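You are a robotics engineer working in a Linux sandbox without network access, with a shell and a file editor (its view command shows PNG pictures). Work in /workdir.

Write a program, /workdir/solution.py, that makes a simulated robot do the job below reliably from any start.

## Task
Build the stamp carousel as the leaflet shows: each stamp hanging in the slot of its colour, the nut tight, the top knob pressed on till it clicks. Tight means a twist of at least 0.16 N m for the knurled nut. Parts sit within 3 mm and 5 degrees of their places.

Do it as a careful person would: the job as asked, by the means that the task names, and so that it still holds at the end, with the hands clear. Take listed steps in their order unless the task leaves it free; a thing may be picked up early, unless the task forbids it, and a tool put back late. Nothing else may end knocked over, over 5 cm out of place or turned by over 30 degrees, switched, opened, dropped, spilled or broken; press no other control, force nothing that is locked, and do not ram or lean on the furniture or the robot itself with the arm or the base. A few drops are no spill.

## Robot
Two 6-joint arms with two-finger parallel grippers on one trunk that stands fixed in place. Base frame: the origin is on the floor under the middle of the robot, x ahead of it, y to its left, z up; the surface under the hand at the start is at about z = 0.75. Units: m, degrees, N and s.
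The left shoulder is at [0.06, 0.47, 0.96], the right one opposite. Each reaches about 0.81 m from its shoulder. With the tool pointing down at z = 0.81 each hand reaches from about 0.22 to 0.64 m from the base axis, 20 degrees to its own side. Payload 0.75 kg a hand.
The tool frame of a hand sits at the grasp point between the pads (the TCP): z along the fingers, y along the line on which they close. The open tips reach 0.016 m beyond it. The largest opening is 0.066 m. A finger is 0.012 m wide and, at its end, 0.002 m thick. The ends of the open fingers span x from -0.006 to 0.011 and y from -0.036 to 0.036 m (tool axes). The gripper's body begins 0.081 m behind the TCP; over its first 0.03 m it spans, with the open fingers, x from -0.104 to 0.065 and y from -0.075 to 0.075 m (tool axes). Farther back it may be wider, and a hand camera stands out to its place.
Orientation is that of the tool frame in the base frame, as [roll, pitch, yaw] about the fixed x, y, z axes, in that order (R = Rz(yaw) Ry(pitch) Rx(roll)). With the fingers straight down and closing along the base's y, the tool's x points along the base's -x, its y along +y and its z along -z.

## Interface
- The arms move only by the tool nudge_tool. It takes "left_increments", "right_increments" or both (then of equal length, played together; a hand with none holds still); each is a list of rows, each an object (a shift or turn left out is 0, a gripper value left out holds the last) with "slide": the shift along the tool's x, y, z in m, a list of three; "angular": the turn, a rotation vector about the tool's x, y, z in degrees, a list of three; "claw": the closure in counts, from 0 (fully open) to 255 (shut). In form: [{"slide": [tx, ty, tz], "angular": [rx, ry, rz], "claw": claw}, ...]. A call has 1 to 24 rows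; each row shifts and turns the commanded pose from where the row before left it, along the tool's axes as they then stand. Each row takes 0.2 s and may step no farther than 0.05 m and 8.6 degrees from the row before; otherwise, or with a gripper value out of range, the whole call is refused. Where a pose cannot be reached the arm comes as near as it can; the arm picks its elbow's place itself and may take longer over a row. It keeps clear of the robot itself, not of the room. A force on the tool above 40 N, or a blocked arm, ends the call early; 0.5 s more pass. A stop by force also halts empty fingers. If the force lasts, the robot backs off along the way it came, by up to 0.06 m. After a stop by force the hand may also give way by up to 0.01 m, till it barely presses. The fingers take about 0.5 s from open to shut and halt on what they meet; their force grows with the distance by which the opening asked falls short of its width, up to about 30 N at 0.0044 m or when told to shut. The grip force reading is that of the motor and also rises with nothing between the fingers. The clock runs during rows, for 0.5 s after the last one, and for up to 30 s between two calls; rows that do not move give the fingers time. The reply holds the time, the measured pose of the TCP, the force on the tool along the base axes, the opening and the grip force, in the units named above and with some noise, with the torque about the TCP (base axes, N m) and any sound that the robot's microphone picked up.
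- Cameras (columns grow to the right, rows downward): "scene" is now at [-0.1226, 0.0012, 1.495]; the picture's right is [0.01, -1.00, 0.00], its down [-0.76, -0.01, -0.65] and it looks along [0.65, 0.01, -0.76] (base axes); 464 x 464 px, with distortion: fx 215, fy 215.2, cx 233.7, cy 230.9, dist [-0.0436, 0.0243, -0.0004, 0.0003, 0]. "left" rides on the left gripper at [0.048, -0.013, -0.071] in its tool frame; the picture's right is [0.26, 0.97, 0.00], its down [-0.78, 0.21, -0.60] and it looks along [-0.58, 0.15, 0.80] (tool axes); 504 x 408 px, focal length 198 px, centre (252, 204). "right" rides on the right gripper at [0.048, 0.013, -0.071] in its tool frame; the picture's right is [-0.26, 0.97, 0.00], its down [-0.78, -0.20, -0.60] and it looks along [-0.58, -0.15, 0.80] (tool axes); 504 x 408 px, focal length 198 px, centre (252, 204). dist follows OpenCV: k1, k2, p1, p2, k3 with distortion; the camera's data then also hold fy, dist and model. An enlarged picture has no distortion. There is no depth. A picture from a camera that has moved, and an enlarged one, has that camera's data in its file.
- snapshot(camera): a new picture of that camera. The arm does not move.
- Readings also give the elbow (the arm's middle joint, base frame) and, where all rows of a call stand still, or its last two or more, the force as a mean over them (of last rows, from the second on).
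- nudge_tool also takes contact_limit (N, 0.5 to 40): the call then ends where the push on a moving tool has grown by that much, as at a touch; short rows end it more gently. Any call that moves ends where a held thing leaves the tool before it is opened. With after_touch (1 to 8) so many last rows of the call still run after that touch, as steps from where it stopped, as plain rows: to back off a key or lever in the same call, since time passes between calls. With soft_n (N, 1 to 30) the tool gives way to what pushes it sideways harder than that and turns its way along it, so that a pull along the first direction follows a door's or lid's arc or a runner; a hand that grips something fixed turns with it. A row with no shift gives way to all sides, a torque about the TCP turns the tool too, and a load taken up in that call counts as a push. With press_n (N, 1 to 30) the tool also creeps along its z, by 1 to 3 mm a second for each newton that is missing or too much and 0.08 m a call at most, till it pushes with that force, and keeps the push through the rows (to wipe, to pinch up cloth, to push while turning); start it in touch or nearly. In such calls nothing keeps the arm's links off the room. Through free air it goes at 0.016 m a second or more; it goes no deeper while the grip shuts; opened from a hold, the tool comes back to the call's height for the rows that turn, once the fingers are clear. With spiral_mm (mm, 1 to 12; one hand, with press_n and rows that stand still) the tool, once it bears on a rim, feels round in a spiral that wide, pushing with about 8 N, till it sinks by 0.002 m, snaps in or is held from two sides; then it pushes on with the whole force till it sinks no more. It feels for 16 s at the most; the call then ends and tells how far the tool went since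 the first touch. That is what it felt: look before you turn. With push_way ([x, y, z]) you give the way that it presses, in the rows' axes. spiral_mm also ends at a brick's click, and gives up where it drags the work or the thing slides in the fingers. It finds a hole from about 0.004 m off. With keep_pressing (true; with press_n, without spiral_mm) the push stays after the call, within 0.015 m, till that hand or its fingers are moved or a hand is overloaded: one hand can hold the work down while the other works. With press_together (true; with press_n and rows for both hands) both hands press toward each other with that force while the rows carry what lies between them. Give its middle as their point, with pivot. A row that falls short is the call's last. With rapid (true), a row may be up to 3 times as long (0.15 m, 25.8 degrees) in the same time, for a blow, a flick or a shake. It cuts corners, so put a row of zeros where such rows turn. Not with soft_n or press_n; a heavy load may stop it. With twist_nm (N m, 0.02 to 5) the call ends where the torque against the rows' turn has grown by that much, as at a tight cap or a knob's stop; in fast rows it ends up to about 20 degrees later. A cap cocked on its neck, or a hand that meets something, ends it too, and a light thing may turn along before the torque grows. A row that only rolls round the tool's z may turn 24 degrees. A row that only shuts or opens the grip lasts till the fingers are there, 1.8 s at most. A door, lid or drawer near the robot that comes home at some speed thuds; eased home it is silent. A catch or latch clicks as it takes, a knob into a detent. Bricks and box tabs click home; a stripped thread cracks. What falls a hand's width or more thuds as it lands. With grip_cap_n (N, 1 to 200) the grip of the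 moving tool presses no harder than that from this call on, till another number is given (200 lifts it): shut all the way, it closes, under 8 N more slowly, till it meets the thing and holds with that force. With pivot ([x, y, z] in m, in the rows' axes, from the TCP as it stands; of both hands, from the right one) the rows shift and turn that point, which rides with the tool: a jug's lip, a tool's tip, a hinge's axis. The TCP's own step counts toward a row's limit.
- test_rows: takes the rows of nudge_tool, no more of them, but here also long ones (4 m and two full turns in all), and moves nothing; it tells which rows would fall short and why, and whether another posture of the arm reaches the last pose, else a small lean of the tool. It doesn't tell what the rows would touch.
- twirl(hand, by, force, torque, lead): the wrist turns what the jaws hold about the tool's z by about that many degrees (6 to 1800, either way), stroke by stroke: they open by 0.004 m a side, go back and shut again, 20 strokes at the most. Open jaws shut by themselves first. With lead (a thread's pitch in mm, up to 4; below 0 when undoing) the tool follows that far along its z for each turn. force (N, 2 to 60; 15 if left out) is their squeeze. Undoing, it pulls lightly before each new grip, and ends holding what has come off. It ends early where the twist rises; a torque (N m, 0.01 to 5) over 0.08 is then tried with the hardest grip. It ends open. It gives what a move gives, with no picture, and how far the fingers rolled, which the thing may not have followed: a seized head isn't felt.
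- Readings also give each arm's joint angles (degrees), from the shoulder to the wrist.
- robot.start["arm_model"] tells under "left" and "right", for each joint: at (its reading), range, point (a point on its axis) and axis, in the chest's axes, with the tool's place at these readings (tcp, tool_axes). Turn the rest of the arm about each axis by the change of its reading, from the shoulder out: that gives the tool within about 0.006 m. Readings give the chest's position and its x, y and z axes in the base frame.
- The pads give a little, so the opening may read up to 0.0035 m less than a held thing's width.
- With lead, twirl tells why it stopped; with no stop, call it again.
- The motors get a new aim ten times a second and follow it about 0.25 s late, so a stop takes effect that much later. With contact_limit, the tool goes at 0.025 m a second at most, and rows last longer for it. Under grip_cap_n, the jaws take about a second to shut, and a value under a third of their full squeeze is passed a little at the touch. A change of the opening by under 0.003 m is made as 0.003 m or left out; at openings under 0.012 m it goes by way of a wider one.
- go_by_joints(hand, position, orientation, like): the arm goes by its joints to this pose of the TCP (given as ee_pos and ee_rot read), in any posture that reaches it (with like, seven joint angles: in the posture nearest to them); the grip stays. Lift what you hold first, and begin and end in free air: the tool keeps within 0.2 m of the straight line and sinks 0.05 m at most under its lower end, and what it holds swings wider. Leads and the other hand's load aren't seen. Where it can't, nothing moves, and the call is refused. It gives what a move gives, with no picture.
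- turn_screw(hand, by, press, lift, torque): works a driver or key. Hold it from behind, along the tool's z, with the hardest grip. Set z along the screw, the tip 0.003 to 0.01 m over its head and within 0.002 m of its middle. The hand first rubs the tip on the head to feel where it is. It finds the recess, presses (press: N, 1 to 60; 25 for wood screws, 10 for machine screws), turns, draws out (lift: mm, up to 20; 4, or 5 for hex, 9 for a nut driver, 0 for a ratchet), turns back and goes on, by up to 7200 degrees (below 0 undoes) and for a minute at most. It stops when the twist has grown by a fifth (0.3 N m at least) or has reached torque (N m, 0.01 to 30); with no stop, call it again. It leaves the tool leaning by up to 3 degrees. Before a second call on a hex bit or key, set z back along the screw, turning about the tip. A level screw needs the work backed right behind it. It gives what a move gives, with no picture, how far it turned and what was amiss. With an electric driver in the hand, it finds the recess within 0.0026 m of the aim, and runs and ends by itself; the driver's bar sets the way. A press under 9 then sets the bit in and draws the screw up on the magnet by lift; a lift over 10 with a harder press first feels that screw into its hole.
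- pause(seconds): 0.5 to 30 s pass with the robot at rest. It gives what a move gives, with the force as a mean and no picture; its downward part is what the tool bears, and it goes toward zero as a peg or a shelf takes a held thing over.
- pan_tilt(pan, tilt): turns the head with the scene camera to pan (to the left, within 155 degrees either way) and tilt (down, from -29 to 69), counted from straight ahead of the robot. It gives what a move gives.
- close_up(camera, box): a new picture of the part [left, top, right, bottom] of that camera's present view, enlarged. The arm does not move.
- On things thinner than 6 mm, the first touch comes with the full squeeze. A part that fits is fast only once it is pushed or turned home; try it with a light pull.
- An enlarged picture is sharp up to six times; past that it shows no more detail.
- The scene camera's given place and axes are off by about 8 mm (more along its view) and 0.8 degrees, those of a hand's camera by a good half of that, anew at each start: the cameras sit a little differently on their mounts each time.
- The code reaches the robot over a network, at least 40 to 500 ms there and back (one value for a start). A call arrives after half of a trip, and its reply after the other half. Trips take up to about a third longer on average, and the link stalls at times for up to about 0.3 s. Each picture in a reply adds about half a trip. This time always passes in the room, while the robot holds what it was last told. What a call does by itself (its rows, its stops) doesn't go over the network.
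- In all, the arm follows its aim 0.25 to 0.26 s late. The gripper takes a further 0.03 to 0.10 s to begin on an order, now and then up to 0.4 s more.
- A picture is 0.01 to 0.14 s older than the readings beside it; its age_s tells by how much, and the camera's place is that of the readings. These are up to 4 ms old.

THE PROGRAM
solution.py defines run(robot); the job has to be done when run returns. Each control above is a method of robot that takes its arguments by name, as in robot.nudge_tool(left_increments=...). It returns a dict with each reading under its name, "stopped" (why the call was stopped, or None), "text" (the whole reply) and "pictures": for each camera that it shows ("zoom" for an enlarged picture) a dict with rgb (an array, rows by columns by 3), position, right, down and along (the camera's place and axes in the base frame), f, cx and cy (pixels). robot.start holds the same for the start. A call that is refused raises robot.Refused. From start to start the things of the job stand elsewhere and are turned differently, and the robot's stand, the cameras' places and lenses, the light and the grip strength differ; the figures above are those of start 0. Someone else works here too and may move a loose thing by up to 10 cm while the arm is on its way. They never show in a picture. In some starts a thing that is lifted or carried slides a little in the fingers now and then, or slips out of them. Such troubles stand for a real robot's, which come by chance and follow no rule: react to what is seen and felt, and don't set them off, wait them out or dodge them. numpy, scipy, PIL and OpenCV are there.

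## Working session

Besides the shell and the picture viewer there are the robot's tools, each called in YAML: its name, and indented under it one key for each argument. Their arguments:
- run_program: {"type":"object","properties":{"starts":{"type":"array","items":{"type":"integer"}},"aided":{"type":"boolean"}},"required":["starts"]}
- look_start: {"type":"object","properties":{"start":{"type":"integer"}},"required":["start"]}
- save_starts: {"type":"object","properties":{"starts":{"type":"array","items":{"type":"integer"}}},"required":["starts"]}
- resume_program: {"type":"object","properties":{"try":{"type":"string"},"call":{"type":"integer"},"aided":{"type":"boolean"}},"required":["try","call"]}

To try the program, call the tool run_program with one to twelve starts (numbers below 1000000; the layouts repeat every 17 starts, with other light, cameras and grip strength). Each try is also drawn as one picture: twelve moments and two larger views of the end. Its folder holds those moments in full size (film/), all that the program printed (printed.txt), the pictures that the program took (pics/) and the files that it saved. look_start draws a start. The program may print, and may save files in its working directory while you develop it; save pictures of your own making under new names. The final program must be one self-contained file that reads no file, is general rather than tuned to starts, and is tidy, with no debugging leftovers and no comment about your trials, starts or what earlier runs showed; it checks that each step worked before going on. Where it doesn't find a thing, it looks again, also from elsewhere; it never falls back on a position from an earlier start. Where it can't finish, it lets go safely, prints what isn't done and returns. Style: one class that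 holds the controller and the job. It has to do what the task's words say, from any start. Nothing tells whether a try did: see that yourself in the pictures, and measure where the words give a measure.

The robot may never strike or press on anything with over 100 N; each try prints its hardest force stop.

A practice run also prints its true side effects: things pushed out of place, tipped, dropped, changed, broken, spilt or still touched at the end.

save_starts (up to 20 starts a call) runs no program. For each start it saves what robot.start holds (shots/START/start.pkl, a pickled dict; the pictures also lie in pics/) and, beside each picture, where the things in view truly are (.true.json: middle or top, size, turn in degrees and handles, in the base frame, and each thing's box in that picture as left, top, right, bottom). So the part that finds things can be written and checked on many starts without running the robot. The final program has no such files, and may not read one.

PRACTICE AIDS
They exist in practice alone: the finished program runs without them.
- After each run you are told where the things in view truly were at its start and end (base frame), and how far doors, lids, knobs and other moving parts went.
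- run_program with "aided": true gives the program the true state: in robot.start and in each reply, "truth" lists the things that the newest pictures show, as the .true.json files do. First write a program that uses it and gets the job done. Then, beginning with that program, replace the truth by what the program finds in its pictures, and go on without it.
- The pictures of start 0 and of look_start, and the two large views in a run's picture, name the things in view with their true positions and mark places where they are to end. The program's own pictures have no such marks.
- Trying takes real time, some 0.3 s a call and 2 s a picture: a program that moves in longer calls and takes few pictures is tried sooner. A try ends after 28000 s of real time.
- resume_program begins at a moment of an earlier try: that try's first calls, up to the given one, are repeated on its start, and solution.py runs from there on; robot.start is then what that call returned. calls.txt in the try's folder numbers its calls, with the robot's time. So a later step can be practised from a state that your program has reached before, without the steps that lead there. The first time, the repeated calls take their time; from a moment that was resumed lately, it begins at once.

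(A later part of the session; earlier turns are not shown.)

```bash
cd /workdir; ls; ls dev dev/src; wc -l dev/src/*; ls runs | tail -20
```

```text
dev
pics
runs
shots
solution.py
start0
dev:
L.sh
an1.py
an2.py
an3.py
an4.py
an5.py
an6.py
an7.py
an8.py
an9.py
build.py
cal.pkl
cal2.pkl
cal3.pkl
core.py
dims.py
e1.py
e10.py
e2.py
e3.py
e4.py
e5.py
e6.py
e7.py
e8.py
e9.py
ed.py
fric.pkl
harness.py
kin.py
lib0.py
m.py
mont.py
off.py
p1.py
p2.py
p3.py
p4.py
p5.py
p6.py
p7.py
p8.py
plot.py
poses.pkl
small.pkl
src
src_bak1
t1.py
t10.py
t11.py
t12.py
t13.py
t14.py
t15.py
t15b.py
t16.py
t17.py
t18.py
t19.py
t2.py
t20.py
t21.py
t22.py
t23.py
t24.py
t25.py
t26.py
t27.py
t28.py
t3.py
t4.py
t5.py
t6.py
t7.py
t8.py
t9.py
topdown.py
vis0.py

dev/src:
00_head.py
10_kin.py
20_motion.py
30_vision.py
40_calib.py
50_survey.py
60_handle.py
70_job.py
   107 dev/src/00_head.py
    98 dev/src/10_kin.py
   260 dev/src/20_motion.py
   352 dev/src/30_vision.py
    92 dev/src/40_calib.py
   271 dev/src/50_survey.py
   268 dev/src/60_handle.py
   368 dev/src/70_job.py
  1816 total
016_start33
016_start34
017_start34
018_start33
019_start33
020_start33
021_start33
022_start21
022_start22
022_start25
022_start26
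022_start27
022_start29
023_start27
024_start22
025_start26
026_start27
026_start33
027_start33
028_start33
```

```bash
cd /workdir/dev/src; cat 00_head* 10_kin* 20_motion*
```

```text
"""Builds the stamp carousel with two soft arms, guided by their cameras.

The cameras and arms are calibrated against the parts first. Every part is then
found by fitting its outline to the pictures, picked up, checked in the hand,
put in its place and checked there.
"""
from types import SimpleNamespace as Record

import cv2
import numpy as np
from scipy.optimize import linear_sum_assignment
from scipy.spatial.transform import Rotation

MM = 1e-3
DEG = np.pi / 180
UP = np.array([0.0, 0.0, 1.0])


class StampCarousel:
    """The controller of the robot and the job."""

    DESK = 0.750
    TRAY = 0.755
    RIM = 0.765
    ABOVE_PARTS = 0.805
    OPENING = 0.066
    PLAY = 0.014
    EASY_TILT = 28
    HAND = 0.2
    STRETCH = 0.592
    STRAIGHT_ELBOW = 24 * DEG
    STRAIGHT_WRIST = 28 * DEG
    STIFFNESS = np.array([43, 265, 227, 10, 37, 10])
    # Round parts in mm: the convex bodies that they are turned from, and circles on these, all as (radius, height).
    CAP = [(11, -17.8), (11, -2.1), (10.7, -1.05), (9.95, -0.3), (8.9, 0)]
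    HUB = [(15, 6), (15, 19.6)]
    PARTS = {
        "stamp": ([[(12.6, 0), (14, 2), (14, 10.4), (13.6, 11.4), (12.8, 11.9)], [(4.25, 16), (4.25, 34)],
                   [(radius, height + 52) for radius, height in CAP]], [(5.3, 52)]),
        "cap": ([CAP], [(6.5, 0)]),
        "dot": ([], [(7, 0)]),
        "short sleeve": ([[(9, 0), (9, 36)]], [(4.6, 36), (4.6, 0)]),
        "long sleeve": ([[(9, 0), (9, 50)]], [(4.6, 50), (4.6, 0)]),
        "washer": ([[(12, 0), (12, 8.6)]], [(4.6, 8.6)]),
        "nut": ([[(14.8, 4), (14.8, 14)], [(7, 0), (7, 4)]], [(4.5, 13.8), (4.3, 0)]),
        "knob": ([[(8, 0), (12, 4), (13, 15), (11, 22), (5.8, 25.4), (0.5, 26)]], [(4.3, 0)]),
        "foot": ([[(61, 0), (61, 7.5)], [(4, 18), (4, 177.7)]], []),
        "post": ([[(4, -40), (4, -0.3)]], []),
        "large disc": ([HUB], [(4.5, 19.6)]),
        "small disc": ([HUB], [(4.5, 19.6)]),
        "large disc rim": ([HUB], [(4.5, 19.6), (75, 6)]),
        "small disc rim": ([HUB], [(4.5, 19.6), (60, 6)]),
    }
    # The circle (radius, height) on which a part shows its colour.
    PAINT = {"stamp": (8.3, 52), "cap": (8.3, 0), "dot": (3.5, 0), "short sleeve": (7, 36), "long sleeve": (7, 50),
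             "washer": (8.3, 8.6), "nut": (10, 14), "knob": (8, 23)}
    # A usual reading of the white of a stamp's label, and colours in per cent of it.
    WHITE = np.array([190, 188, 180])
    COLOURS = {
        "red": (70, 25, 23), "orange": (91, 55, 28), "yellow": (93, 81, 26), "green": (29, 53, 31),
        "blue": (24, 36, 69), "purple": (45, 32, 62), "pink": (88, 58, 71), "teal": (23, 56, 58),
        "white": (92, 92, 92), "brown": (42, 30, 24), "gray": (53, 55, 57), "black": (22, 22, 23),
        "short sleeve": (65, 66, 70), "long sleeve": (65, 66, 70), "washer": (100, 100, 100),
        "nut": (58, 46, 20), "knob": (22, 22, 24),
    }
    # The width at which a part is held and how far the fingertips go below its top, in mm.
    GRIPS = {"stamp": (22, 14), "short sleeve": (18, 16), "long sleeve": (18, 18), "washer": (24, 6.5),
             "nut": (29.5, 9.5), "knob": (26, 19), "large disc": (30, 11.5), "small disc": (30, 11.5)}
    # Leans in degrees at which a part that is not upright comes to rest.
    FALLEN = {"stamp": (94, 180), "short sleeve": (90,), "long sleeve": (90,), "nut": (180,), "knob": (90, 150)}
    STACK = ("short sleeve", "large disc", "long sleeve", "small disc", "washer", "nut", "knob")
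    # Radii in mm of a disc's rim, of the seats in its slots and of the ring of dots, the dots' own
    # radius, and the slots' colours, anticlockwise from above.
    DISCS = {
        "large disc": Record(rim=75, seat=60, ring=39.5, dot=7.4,
                             colours=("red", "orange", "yellow", "green", "blue", "purple")),
        "small disc": Record(rim=60, seat=45, ring=26, dot=6.5,
                             colours=("pink", "teal", "white", "brown", "gray", "black")),
    }
    PITCH = 1.25
    THREAD = 10
    TIGHT = 0.19
    LIFT = 5.5 * MM
    TIPS = 18.5
    DOME = 18
    PLATE = 6
    SHOULDER = 34
    SLOT = 5.2
    # A finger as half spaces (normal in the tool's axes, bound in mm), y counted from its inner face.
    FINGER = np.array([(0, -1, 0, -0.3), (0, 0, 1, 18.5), (1, 0, 0.36, 16), (-1, 0, 0.36, 12), (0, 1, 0.27, 8),
                       (0, 0, -1, 55)])

    def __init__(self, robot):
        self.robot = robot
        self.state = robot.start
        self.things = {}
        self.shapes = {kind: self.make_shape(kind) for kind in self.PARTS}
        self.head = Record(name="scene", errors=np.zeros(6),
                           spread=np.r_[[10 * MM] * 3, [1 * DEG] * 3])
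        self.head.lens = self.make_view(self.head, robot.start["pictures"]["scene"])
        self.arms = [self.make_arm(name) for name in ("left", "right")]
        self.left, self.right = self.arms
        self.survey = []
        self.failed_grasps = []
        self.heard = ""
        self.stock = None
        self.done = 0

    # ------------------------------------------------------------------ kinematics

    @staticmethod
    def spin(vector):
        return cv2.Rodrigues(np.asarray(vector, float))[0]

    @staticmethod
    def angle_of(matrix):
        return cv2.Rodrigues(np.ascontiguousarray(matrix))[0].ravel()

    @staticmethod
    def unit(vectors):
        return vectors / np.maximum(np.linalg.norm(vectors, axis=-1, keepdims=True), 1e-12)

    @staticmethod
    def frame(columns):
        u, _, vt = np.linalg.svd(np.array(columns, float).T)
        return u @ vt

    @staticmethod
    def cross(a, b):
        first, second = [1, 2, 0], [2, 0, 1]
        return a[..., first] * b[..., second] - a[..., second] * b[..., first]

    def make_arm(self, name):
        start = self.robot.start
        model, chest = start["arm_model"][name], np.array(start["chest position"])
        joints = [0, 1, 3, 4, 5, 6]
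        arm = Record(
            name=name, joints=joints, held=None, command=None,
            zero=np.radians(model["at"])[joints], limits=np.radians(model["range"])[joints],
            points=np.array(model["point"])[joints] + chest, axes=self.unit(np.array(model["axis"])[joints]),
            tcp=np.array(model["tcp"]) + chest, tool=self.frame(model["tool_axes"]),
            # Joint offsets, bending of three joints under their load, shift and turn of the camera.
            errors=np.zeros(15),
            spread=np.r_[[2 * DEG] * 6, [0.1 * DEG, 0.2 * DEG, 1 * DEG], [4 * MM] * 3, [0.5 * DEG] * 3])
        arm.shoulder = arm.points[1]
        self.read(arm)
        position, rotation = self.reading(arm)
        picture = start["pictures"][name]
        arm.mount = (rotation.T @ (picture["position"] - position),
                     rotation.T @ self.frame([picture[key] for key in ("right", "down", "along")]))
        arm.lens = self.make_view(arm, picture)
        return arm

    def chain(self, arm, q):
        """The tool's pose at these joint angles, with each joint's axis and a point on it."""
        rotation, shift = np.eye(3), np.zeros(3)
        axes, points = np.empty((6, 3)), np.empty((6, 3))
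        for j in range(6):
            axes[j], points[j] = rotation @ arm.axes[j], rotation @ arm.points[j] + shift
            rotation = rotation @ self.spin(arm.axes[j] * (q[j] - arm.zero[j]))
            shift = points[j] - rotation @ arm.points[j]
        return rotation @ arm.tcp + shift, rotation @ arm.tool, axes, points

    def jacobian(self, point, axes, points):
        return np.vstack([self.cross(axes, point - points).T, axes.T])

    def load(self, arm, q):
        """The torque of the arm's weight on each joint, in N m."""
        _, rotation, axes, points = self.chain(arm, q)
        weights = np.array([7.85, 7.36, 8.34])
        centres = np.array([0.3 * points[1] + 0.7 * points[2], (points[2] + points[4]) / 2,
                            points[4] + 0.08 * rotation[:, 2]])
        torque = np.zeros(6)
        for first, j in enumerate((1, 2, 4)):
            lever = weights[first:] @ (centres[first:] - points[j])
            torque[j] = lever[0] * axes[j, 1] - lever[1] * axes[j, 0]
        return torque

    def bend(self, arm, q):
        """How far each link truly lies from its motor's reading."""
        offset = arm.errors[:6].copy()
        offset[[1, 2, 4]] += arm.errors[6:9] * self.load(arm, q)[[1, 2, 4]]
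        return offset

    def tool(self, arm, q=None):
        """The calibrated pose of the tool."""
        q = arm.q if q is None else q
        return self.chain(arm, q + self.bend(arm, q))[:2]

    def reading(self, arm):
        return (np.array(self.state[arm.name + "_ee_pos"]),
                Rotation.from_euler("xyz", self.state[arm.name + "_ee_rot"], degrees=True).as_matrix())

    def joints_at(self, arm, position, rotation, near):
        """Joint angles close to near that match a pose of the readings."""
        now, turned, axes, points = self.chain(arm, near)
        weight = np.repeat([1 / (0.1 * MM), 1 / (0.04 * DEG)], 3)
        system = self.jacobian(now, axes, points) * weight[:, None]
        miss = np.r_[position - now, self.angle_of(rotation @ turned.T)] * weight
        return near + np.linalg.solve(system.T @ system + np.eye(6) / (0.15 * DEG) ** 2, system.T @ miss)

    def read(self, arm):
        coarse = np.radians(self.state[arm.name + "_joint angles"])[arm.joints]
        arm.q = self.joints_at(arm, *self.reading(arm), coarse)
        arm.width = self.state[arm.name + "_width"]

    # ------------------------------------------------------------------ motion

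    def call(self, control, **arguments):
        self.state = getattr(self.robot, control)(**arguments)
        self.heard = self.state["text"]
        for arm in self.arms:
            self.read(arm)
            if arm.held:
                position, rotation = self.tool(arm)
                arm.held.thing.position = position + rotation @ arm.held.point
                arm.held.thing.rotation = rotation @ arm.held.rotation
        return self.state

    @staticmethod
    def bare(tilt, reach=0.0):
        """The hold of an empty hand: a point on the tool's axis, and up in the tool's axes at this tilt."""
        return Record(point=np.array([0, 0, reach]), up=-np.array([np.sin(tilt * DEG), 0, np.cos(tilt * DEG)]))

    def pose(self, arm, point, hold, turn=0.0):
        """The pose that has the hold upright at the point, the tool facing away from the shoulder but for turn."""
        side = self.unit(np.array([0, 1.0, 0]) - hold.up[1] * hold.up)
        bearing = np.arctan2(*(point - arm.shoulder)[1::-1]) + turn * DEG
        rotation = self.spin(UP * bearing) @ np.array([self.cross(side, hold.up), side, hold.up])
        return Record(point=np.array(point, float), rotation=rotation, local=hold.point)

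    def stretch(self, arm, pose):
        """How far the wrist is from the shoulder in this pose."""
        return np.linalg.norm(pose.point - pose.rotation @ (pose.local + UP * self.HAND) - arm.shoulder)

    def within_reach(self, arm, pose, slack=5 * MM):
        """The pose, drawn toward the shoulder as far as is needed to reach it."""
        wrist = pose.point - pose.rotation @ (pose.local + UP * self.HAND) - arm.shoulder
        beyond = np.hypot(*wrist[:2]) - np.sqrt(max((self.STRETCH + slack - 1e-6) ** 2 - wrist[2] ** 2, 0))
        return Record(point=pose.point - max(beyond, 0) * self.unit(wrist * [1, 1, 0]),
                      rotation=pose.rotation, local=pose.local)

    def solve(self, arm, pose, q):
        """Joint readings for a pose. Its turn about the vertical gives way to keep the forearm's roll small."""
        weight = 1 / np.array([0.1 * MM] * 3 + [0.1 * DEG, 0.1 * DEG, 8 * DEG])
        roll = np.eye(6)[3] / (20 * DEG) ** 2
        for _ in range(15):
            true = q + self.bend(arm, q)
            position, rotation, axes, points = self.chain(arm, true)
            point = position + rotation @ pose.local
            lean = self.cross(rotation @ pose.rotation[2], UP)
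            miss = np.r_[pose.point - point, lean[:2], self.angle_of(pose.rotation @ rotation.T)[2]] * weight
            system = self.jacobian(point, axes, points) * weight[:, None]
            step = np.linalg.solve(system.T @ system + np.diag(roll + 1), system.T @ miss - roll * true)
            q = np.clip(q + step * min(1, 0.3 / np.abs(step).max()), *arm.limits.T)
            q[2] = max(q[2], self.STRAIGHT_ELBOW)
            if np.abs(step).max() < 0.03 * DEG:
                break
        return q

    def comfortable(self, arm, pose):
        """Whether the arm reaches the pose with neither its elbow nor its wrist close to straight."""
        if self.stretch(arm, pose) > self.STRETCH:
            return False
        bearing = np.arctan2(*(pose.point - arm.shoulder)[1::-1])
        q = self.solve(arm, pose, np.radians([0, 20, 90, 0, 70, 0]) + np.eye(6)[0] * self.heading(arm, bearing))
        inside = np.all(np.abs(q - arm.limits.mean(axis=1)) < np.ptp(arm.limits, axis=1) / 2 - 3 * DEG)
        return inside and q[4] > self.STRAIGHT_WRIST and abs(q[3]) < 55 * DEG and q[1] > -50 * DEG

    def heading(self, arm, bearing):
        """The first joint's reading that points the arm this way."""
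        return arm.zero[0] + (bearing - np.arctan2(*(arm.tcp - arm.shoulder)[1::-1])) * np.sign(arm.axes[0, 2])

    def present(self, arm, local):
        position, rotation = self.tool(arm)
        return Record(point=position + rotation @ local, rotation=rotation, local=local)

    def between(self, arm, first, last, pace):
        """Poses from after the first to the last, at most pace apart, on an arc about the shoulder."""
        ends, turns = [], []
        for pose in (first, last):
            x, y, z = pose.point - arm.shoulder
            ends.append(np.array([np.arctan2(y, x), np.hypot(x, y), z]))
            turns.append(self.spin(-UP * ends[-1][0]) @ pose.rotation)
        swing = self.angle_of(turns[1] @ turns[0].T)
        count = int(max(np.linalg.norm(last.point - first.point) / pace,
                        (np.linalg.norm(swing) + abs(ends[1][0] - ends[0][0])) / (pace * 200 * DEG))) + 1
        poses = []
        for share in np.arange(1, count + 1) / count:
            bearing, radius, z = ends[0] + share * (ends[1] - ends[0])
            poses.append(self.within_reach(arm, Record(
                point=arm.shoulder + [radius * np.cos(bearing), radius * np.sin(bearing), z],
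                rotation=self.spin(UP * bearing) @ self.spin(share * swing) @ turns[0], local=last.local)))
        return poses

    def lead(self, arm, q, way):
        """The command that brings the joints to q against their sag and, going this way, their friction."""
        load = self.load(arm, q)
        sag = np.array([0, -0.12 - 0.17 * load[1], -0.1 * load[2], 0, -0.35 * load[4], 0])
        friction = np.array([0.11, 0.43 + 0.087 * abs(load[1]), 0.41, 0.1, 0.13, 0.1])
        return q + (sag + friction * way) * DEG

    def send(self, arm, commands, rest=2, **options):
        """Plays joint commands as rows, rounded as the robot rounds them so that its commanded pose stays known."""
        rows, ends = [], []
        position, rotation = arm.command
        for q in commands:
            goal, turned = self.chain(arm, q)[:2]
            count = int(max(np.linalg.norm(goal - position) / 0.048,
                            np.linalg.norm(self.angle_of(rotation.T @ turned)) / (8.3 * DEG))) + 1
            for left in range(count, 0, -1):
                slide = np.round(rotation.T @ (goal - position) / left, 4)
                angular = np.round(self.angle_of(rotation.T @ turned) / DEG / left, 2)
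                rows.append({"slide": slide.tolist(), "angular": angular.tolist()})
                position, rotation = position + rotation @ slide, rotation @ self.spin(angular * DEG)
                ends.append((position, rotation))
        rows += [{"slide": [0, 0, 0]}] * rest
        ends += [(position, rotation)] * rest
        for first in range(0, len(rows), 24):
            reply = self.call("nudge_tool", **{arm.name + "_increments": rows[first:first + 24]}, **options)
            arm.command = ends[:first + 24][-1]
            if reply["stopped"] or "out of reach" in reply["text"]:
                self.anchor(arm)
                raise RuntimeError(f"the {arm.name} arm stopped: {reply['stopped'] or 'out of reach'}")

    def follow(self, arm, poses, rest=2, push=0.0, **options):
        """Moves through the poses, taking up each joint's friction as it changes its way and pushing down with push N."""
        q, held_at, commands = arm.q, arm.q, []
        for pose in poses:
            q = self.solve(arm, pose, q)
            way = np.clip((q - held_at) / (0.05 * DEG), -1, 1)
            give = -push * self.jacobian(pose.point, *self.chain(arm, q + self.bend(arm, q))[2:])[2] / self.STIFFNESS
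            if not commands and len(poses) > 1:
                commands.append(self.lead(arm, arm.q, 0.9 * way) + give)
            held_at = np.where(np.abs(way) == 1, q, held_at)
            commands.append(self.lead(arm, q, way) + give)
        self.send(arm, commands, rest, **options)

    def miss(self, arm, pose):
        return pose.point - self.present(arm, pose.local).point

    def settle(self, arm, pose, tolerance):
        """Corrects the pose until it is met within the tolerance, in mm sideways and in height."""
        extra = np.zeros(3)
        for _ in range(6):
            miss = self.miss(arm, pose)
            if np.hypot(*miss[:2]) < tolerance[0] * MM and abs(miss[2]) < tolerance[1] * MM:
                return
            extra = 0.7 * extra + 0.4 * np.clip(miss, -3 * MM, 3 * MM)
            self.follow(arm, [self.shifted(pose, extra)], rest=3)

    def move(self, arm, pose, pace=0.008, tolerance=None, **options):
        """Goes straight to a pose nearby, pace metres a row."""
        self.follow(arm, self.between(arm, self.present(arm, pose.local), pose, pace), **options)
        if tolerance:
            self.settle(arm, pose, tolerance)

    @staticmethod
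    def shifted(pose, shift):
        return Record(point=pose.point + shift, rotation=pose.rotation, local=pose.local)

    def anchor(self, arm):
        """Gives the arm a known commanded pose where it stands."""
        for q in (self.lead(arm, arm.q, 0), arm.q):
            position, rotation = self.chain(arm, q)[:2]
            position, angles = position.round(4), Rotation.from_matrix(rotation).as_euler("xyz", degrees=True).round(1)
            arm.command = position, Rotation.from_euler("xyz", angles, degrees=True).as_matrix()
            try:
                self.call("go_by_joints", hand=arm.name, position=position.tolist(), orientation=angles.tolist(),
                          like=np.degrees(np.insert(q, 2, 0)).tolist())
                return
            except self.robot.Refused:
                continue

    def open_to(self, arm, width):
        """Sets the opening of the fingers; 0 shuts them with their full force."""
        claw = 255 if width == 0 else int(np.clip(252 * (1 - width / self.OPENING), 0, 252))
        reply = self.call("nudge_tool", **{arm.name + "_increments": [{"claw": claw}, {"claw": claw}]})
        if reply["stopped"]:
            self.anchor(arm)

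    # ------------------------------------------------------------------ keeping clear

    def hull(self, arm, width):
        """Points on the gripper, in the tool's axes."""
        x, y, z = arm.mount[0] + arm.errors[-6:-3]
        boxes = [((-27, 30), (-75, 75), (-115, -81)), ((-25, 25), (-30, 30), (-165, -115)),
                 ((-104, -55), (-22, 22), (-142, -100)), ((-55, -25), (-15, 15), (-135, -108)),
                 ((x / MM - 10, x / MM + 19), (y / MM - 13, y / MM + 13), (z / MM - 25, z / MM + 7))]
        for side in (-1, 1):
            for level in (self.TIPS, 8, 0, -10, -20, -30, -40, -50, -65):
                depth = max(level, -50)
                boxes.append(((-11.5 + 0.36 * depth, 15.5 - 0.36 * depth),
                              sorted(side * (width / 2 / MM + np.array([0, 7 - 0.27 * depth]))), (level, level)))
        points = [np.stack(np.meshgrid(*(np.linspace(low, high, int((high - low + 13) / 14) + 1) for low, high in box)),
                           axis=-1).reshape(-1, 3) for box in boxes]
        return np.vstack(points) * MM

    def obstacles(self, skip=()):
        """Upright cylinders (x, y, radius, top) around all parts that no hand holds."""
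        cylinders = [np.zeros(4)]
        for name, thing in self.things.items():
            if name not in skip and thing.place not in ("hand", "lost"):
                axis = thing.rotation[:, 2]
                lean = np.hypot(*axis[:2])
                for radius, bottom, top in self.shapes[thing.kind].bulk:
                    middle, half = thing.position + axis * (bottom + top) / 2, (top - bottom) / 2
                    cylinders.append([*middle[:2], radius + half * lean, middle[2] + half * abs(axis[2]) + radius * lean])
        return np.array(cylinders)

    def clearance(self, poses, points, cylinders, floor=0.0):
        """The least distance between points of the tool, in any of these poses, and the cylinders or the floor."""
        least = 1.0
        for pose in poses:
            world = pose.point + (points - pose.local) @ pose.rotation.T
            near = cylinders[np.hypot(*(cylinders[:, :2] - pose.point[:2]).T) < cylinders[:, 2] + 0.3]
            aside = np.hypot(world[:, :1] - near[:, 0], world[:, 1:2] - near[:, 1]) - near[:, 2]
            above = world[:, 2:] - near[:, 3]
            gaps = np.hypot(np.maximum(aside, 0), np.maximum(above, 0)) + np.minimum(np.maximum(aside, above), 0)
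            least = min(least, gaps.min(initial=1.0), world[:, 2].min() - floor)
        return least

    def skin(self, kind):
        """Points on the top and bottom faces of the cylinders around a part, in its own axes."""
        return np.vstack([self.circle(radius, height, 8 * MM)[0] for outer, *heights in self.shapes[kind].bulk
                          for radius in np.arange(outer, 0, -10 * MM) for height in heights])

    def carried(self, arm):
        """Points on the gripper and on what it holds."""
        points, held = self.hull(arm, arm.width), arm.held
        return np.vstack([points, held.point + self.skin(held.thing.kind) @ held.rotation.T]) if held else points

    def travel(self, arm, goal, margin=0.014, parking=False):
        """Goes to a pose anywhere: up, across and down, no higher than is needed to keep clear of the parts."""
        if not parking:
            self.park(self.other(arm))
        start = self.present(arm, goal.local)
        points, cylinders = self.carried(arm), self.obstacles()
        ends = min(self.clearance([start, goal], points, cylinders) - 2 * MM, margin)
        best = None
        for height in np.arange(max(start.point[2], goal.point[2]), 1.15, 0.015).tolist() or [1.15]:
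            tops = [self.within_reach(arm, Record(point=np.r_[pose.point[:2], height], rotation=pose.rotation,
                                                  local=goal.local)) for pose in (start, goal)]
            across = self.between(arm, *tops, 0.012)
            room = min(self.clearance(across, points, cylinders, self.ABOVE_PARTS) - margin,
                       self.clearance(self.between(arm, tops[1], goal, 0.012), points, cylinders) - ends)
            if best is None or room > best[0] + MM:
                best = room, tops
            if room >= 0:
                break
        first, second = best[1]
        poses = []
        for origin, target, pace in ((start, first, 0.022), (first, second, 0.032), (second, goal, 0.02)):
            if np.linalg.norm(target.point - origin.point) > MM or target is second:
                poses += self.between(arm, origin, target, pace) + [target]
        self.follow(arm, poses[:-1])

    def park(self, arm):
        """Moves the hand beside its shoulder, out of the way of the other hand and of the scene camera."""
        spot = arm.shoulder + [0.24, 0.1 * arm.shoulder[1], 0.06]
        if np.linalg.norm(self.tool(arm)[0] - spot) > 0.03:
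            self.travel(arm, self.pose(arm, spot, self.bare(0)), margin=0.03, parking=True)

    def other(self, arm):
        return self.right if arm is self.left else self.left
```

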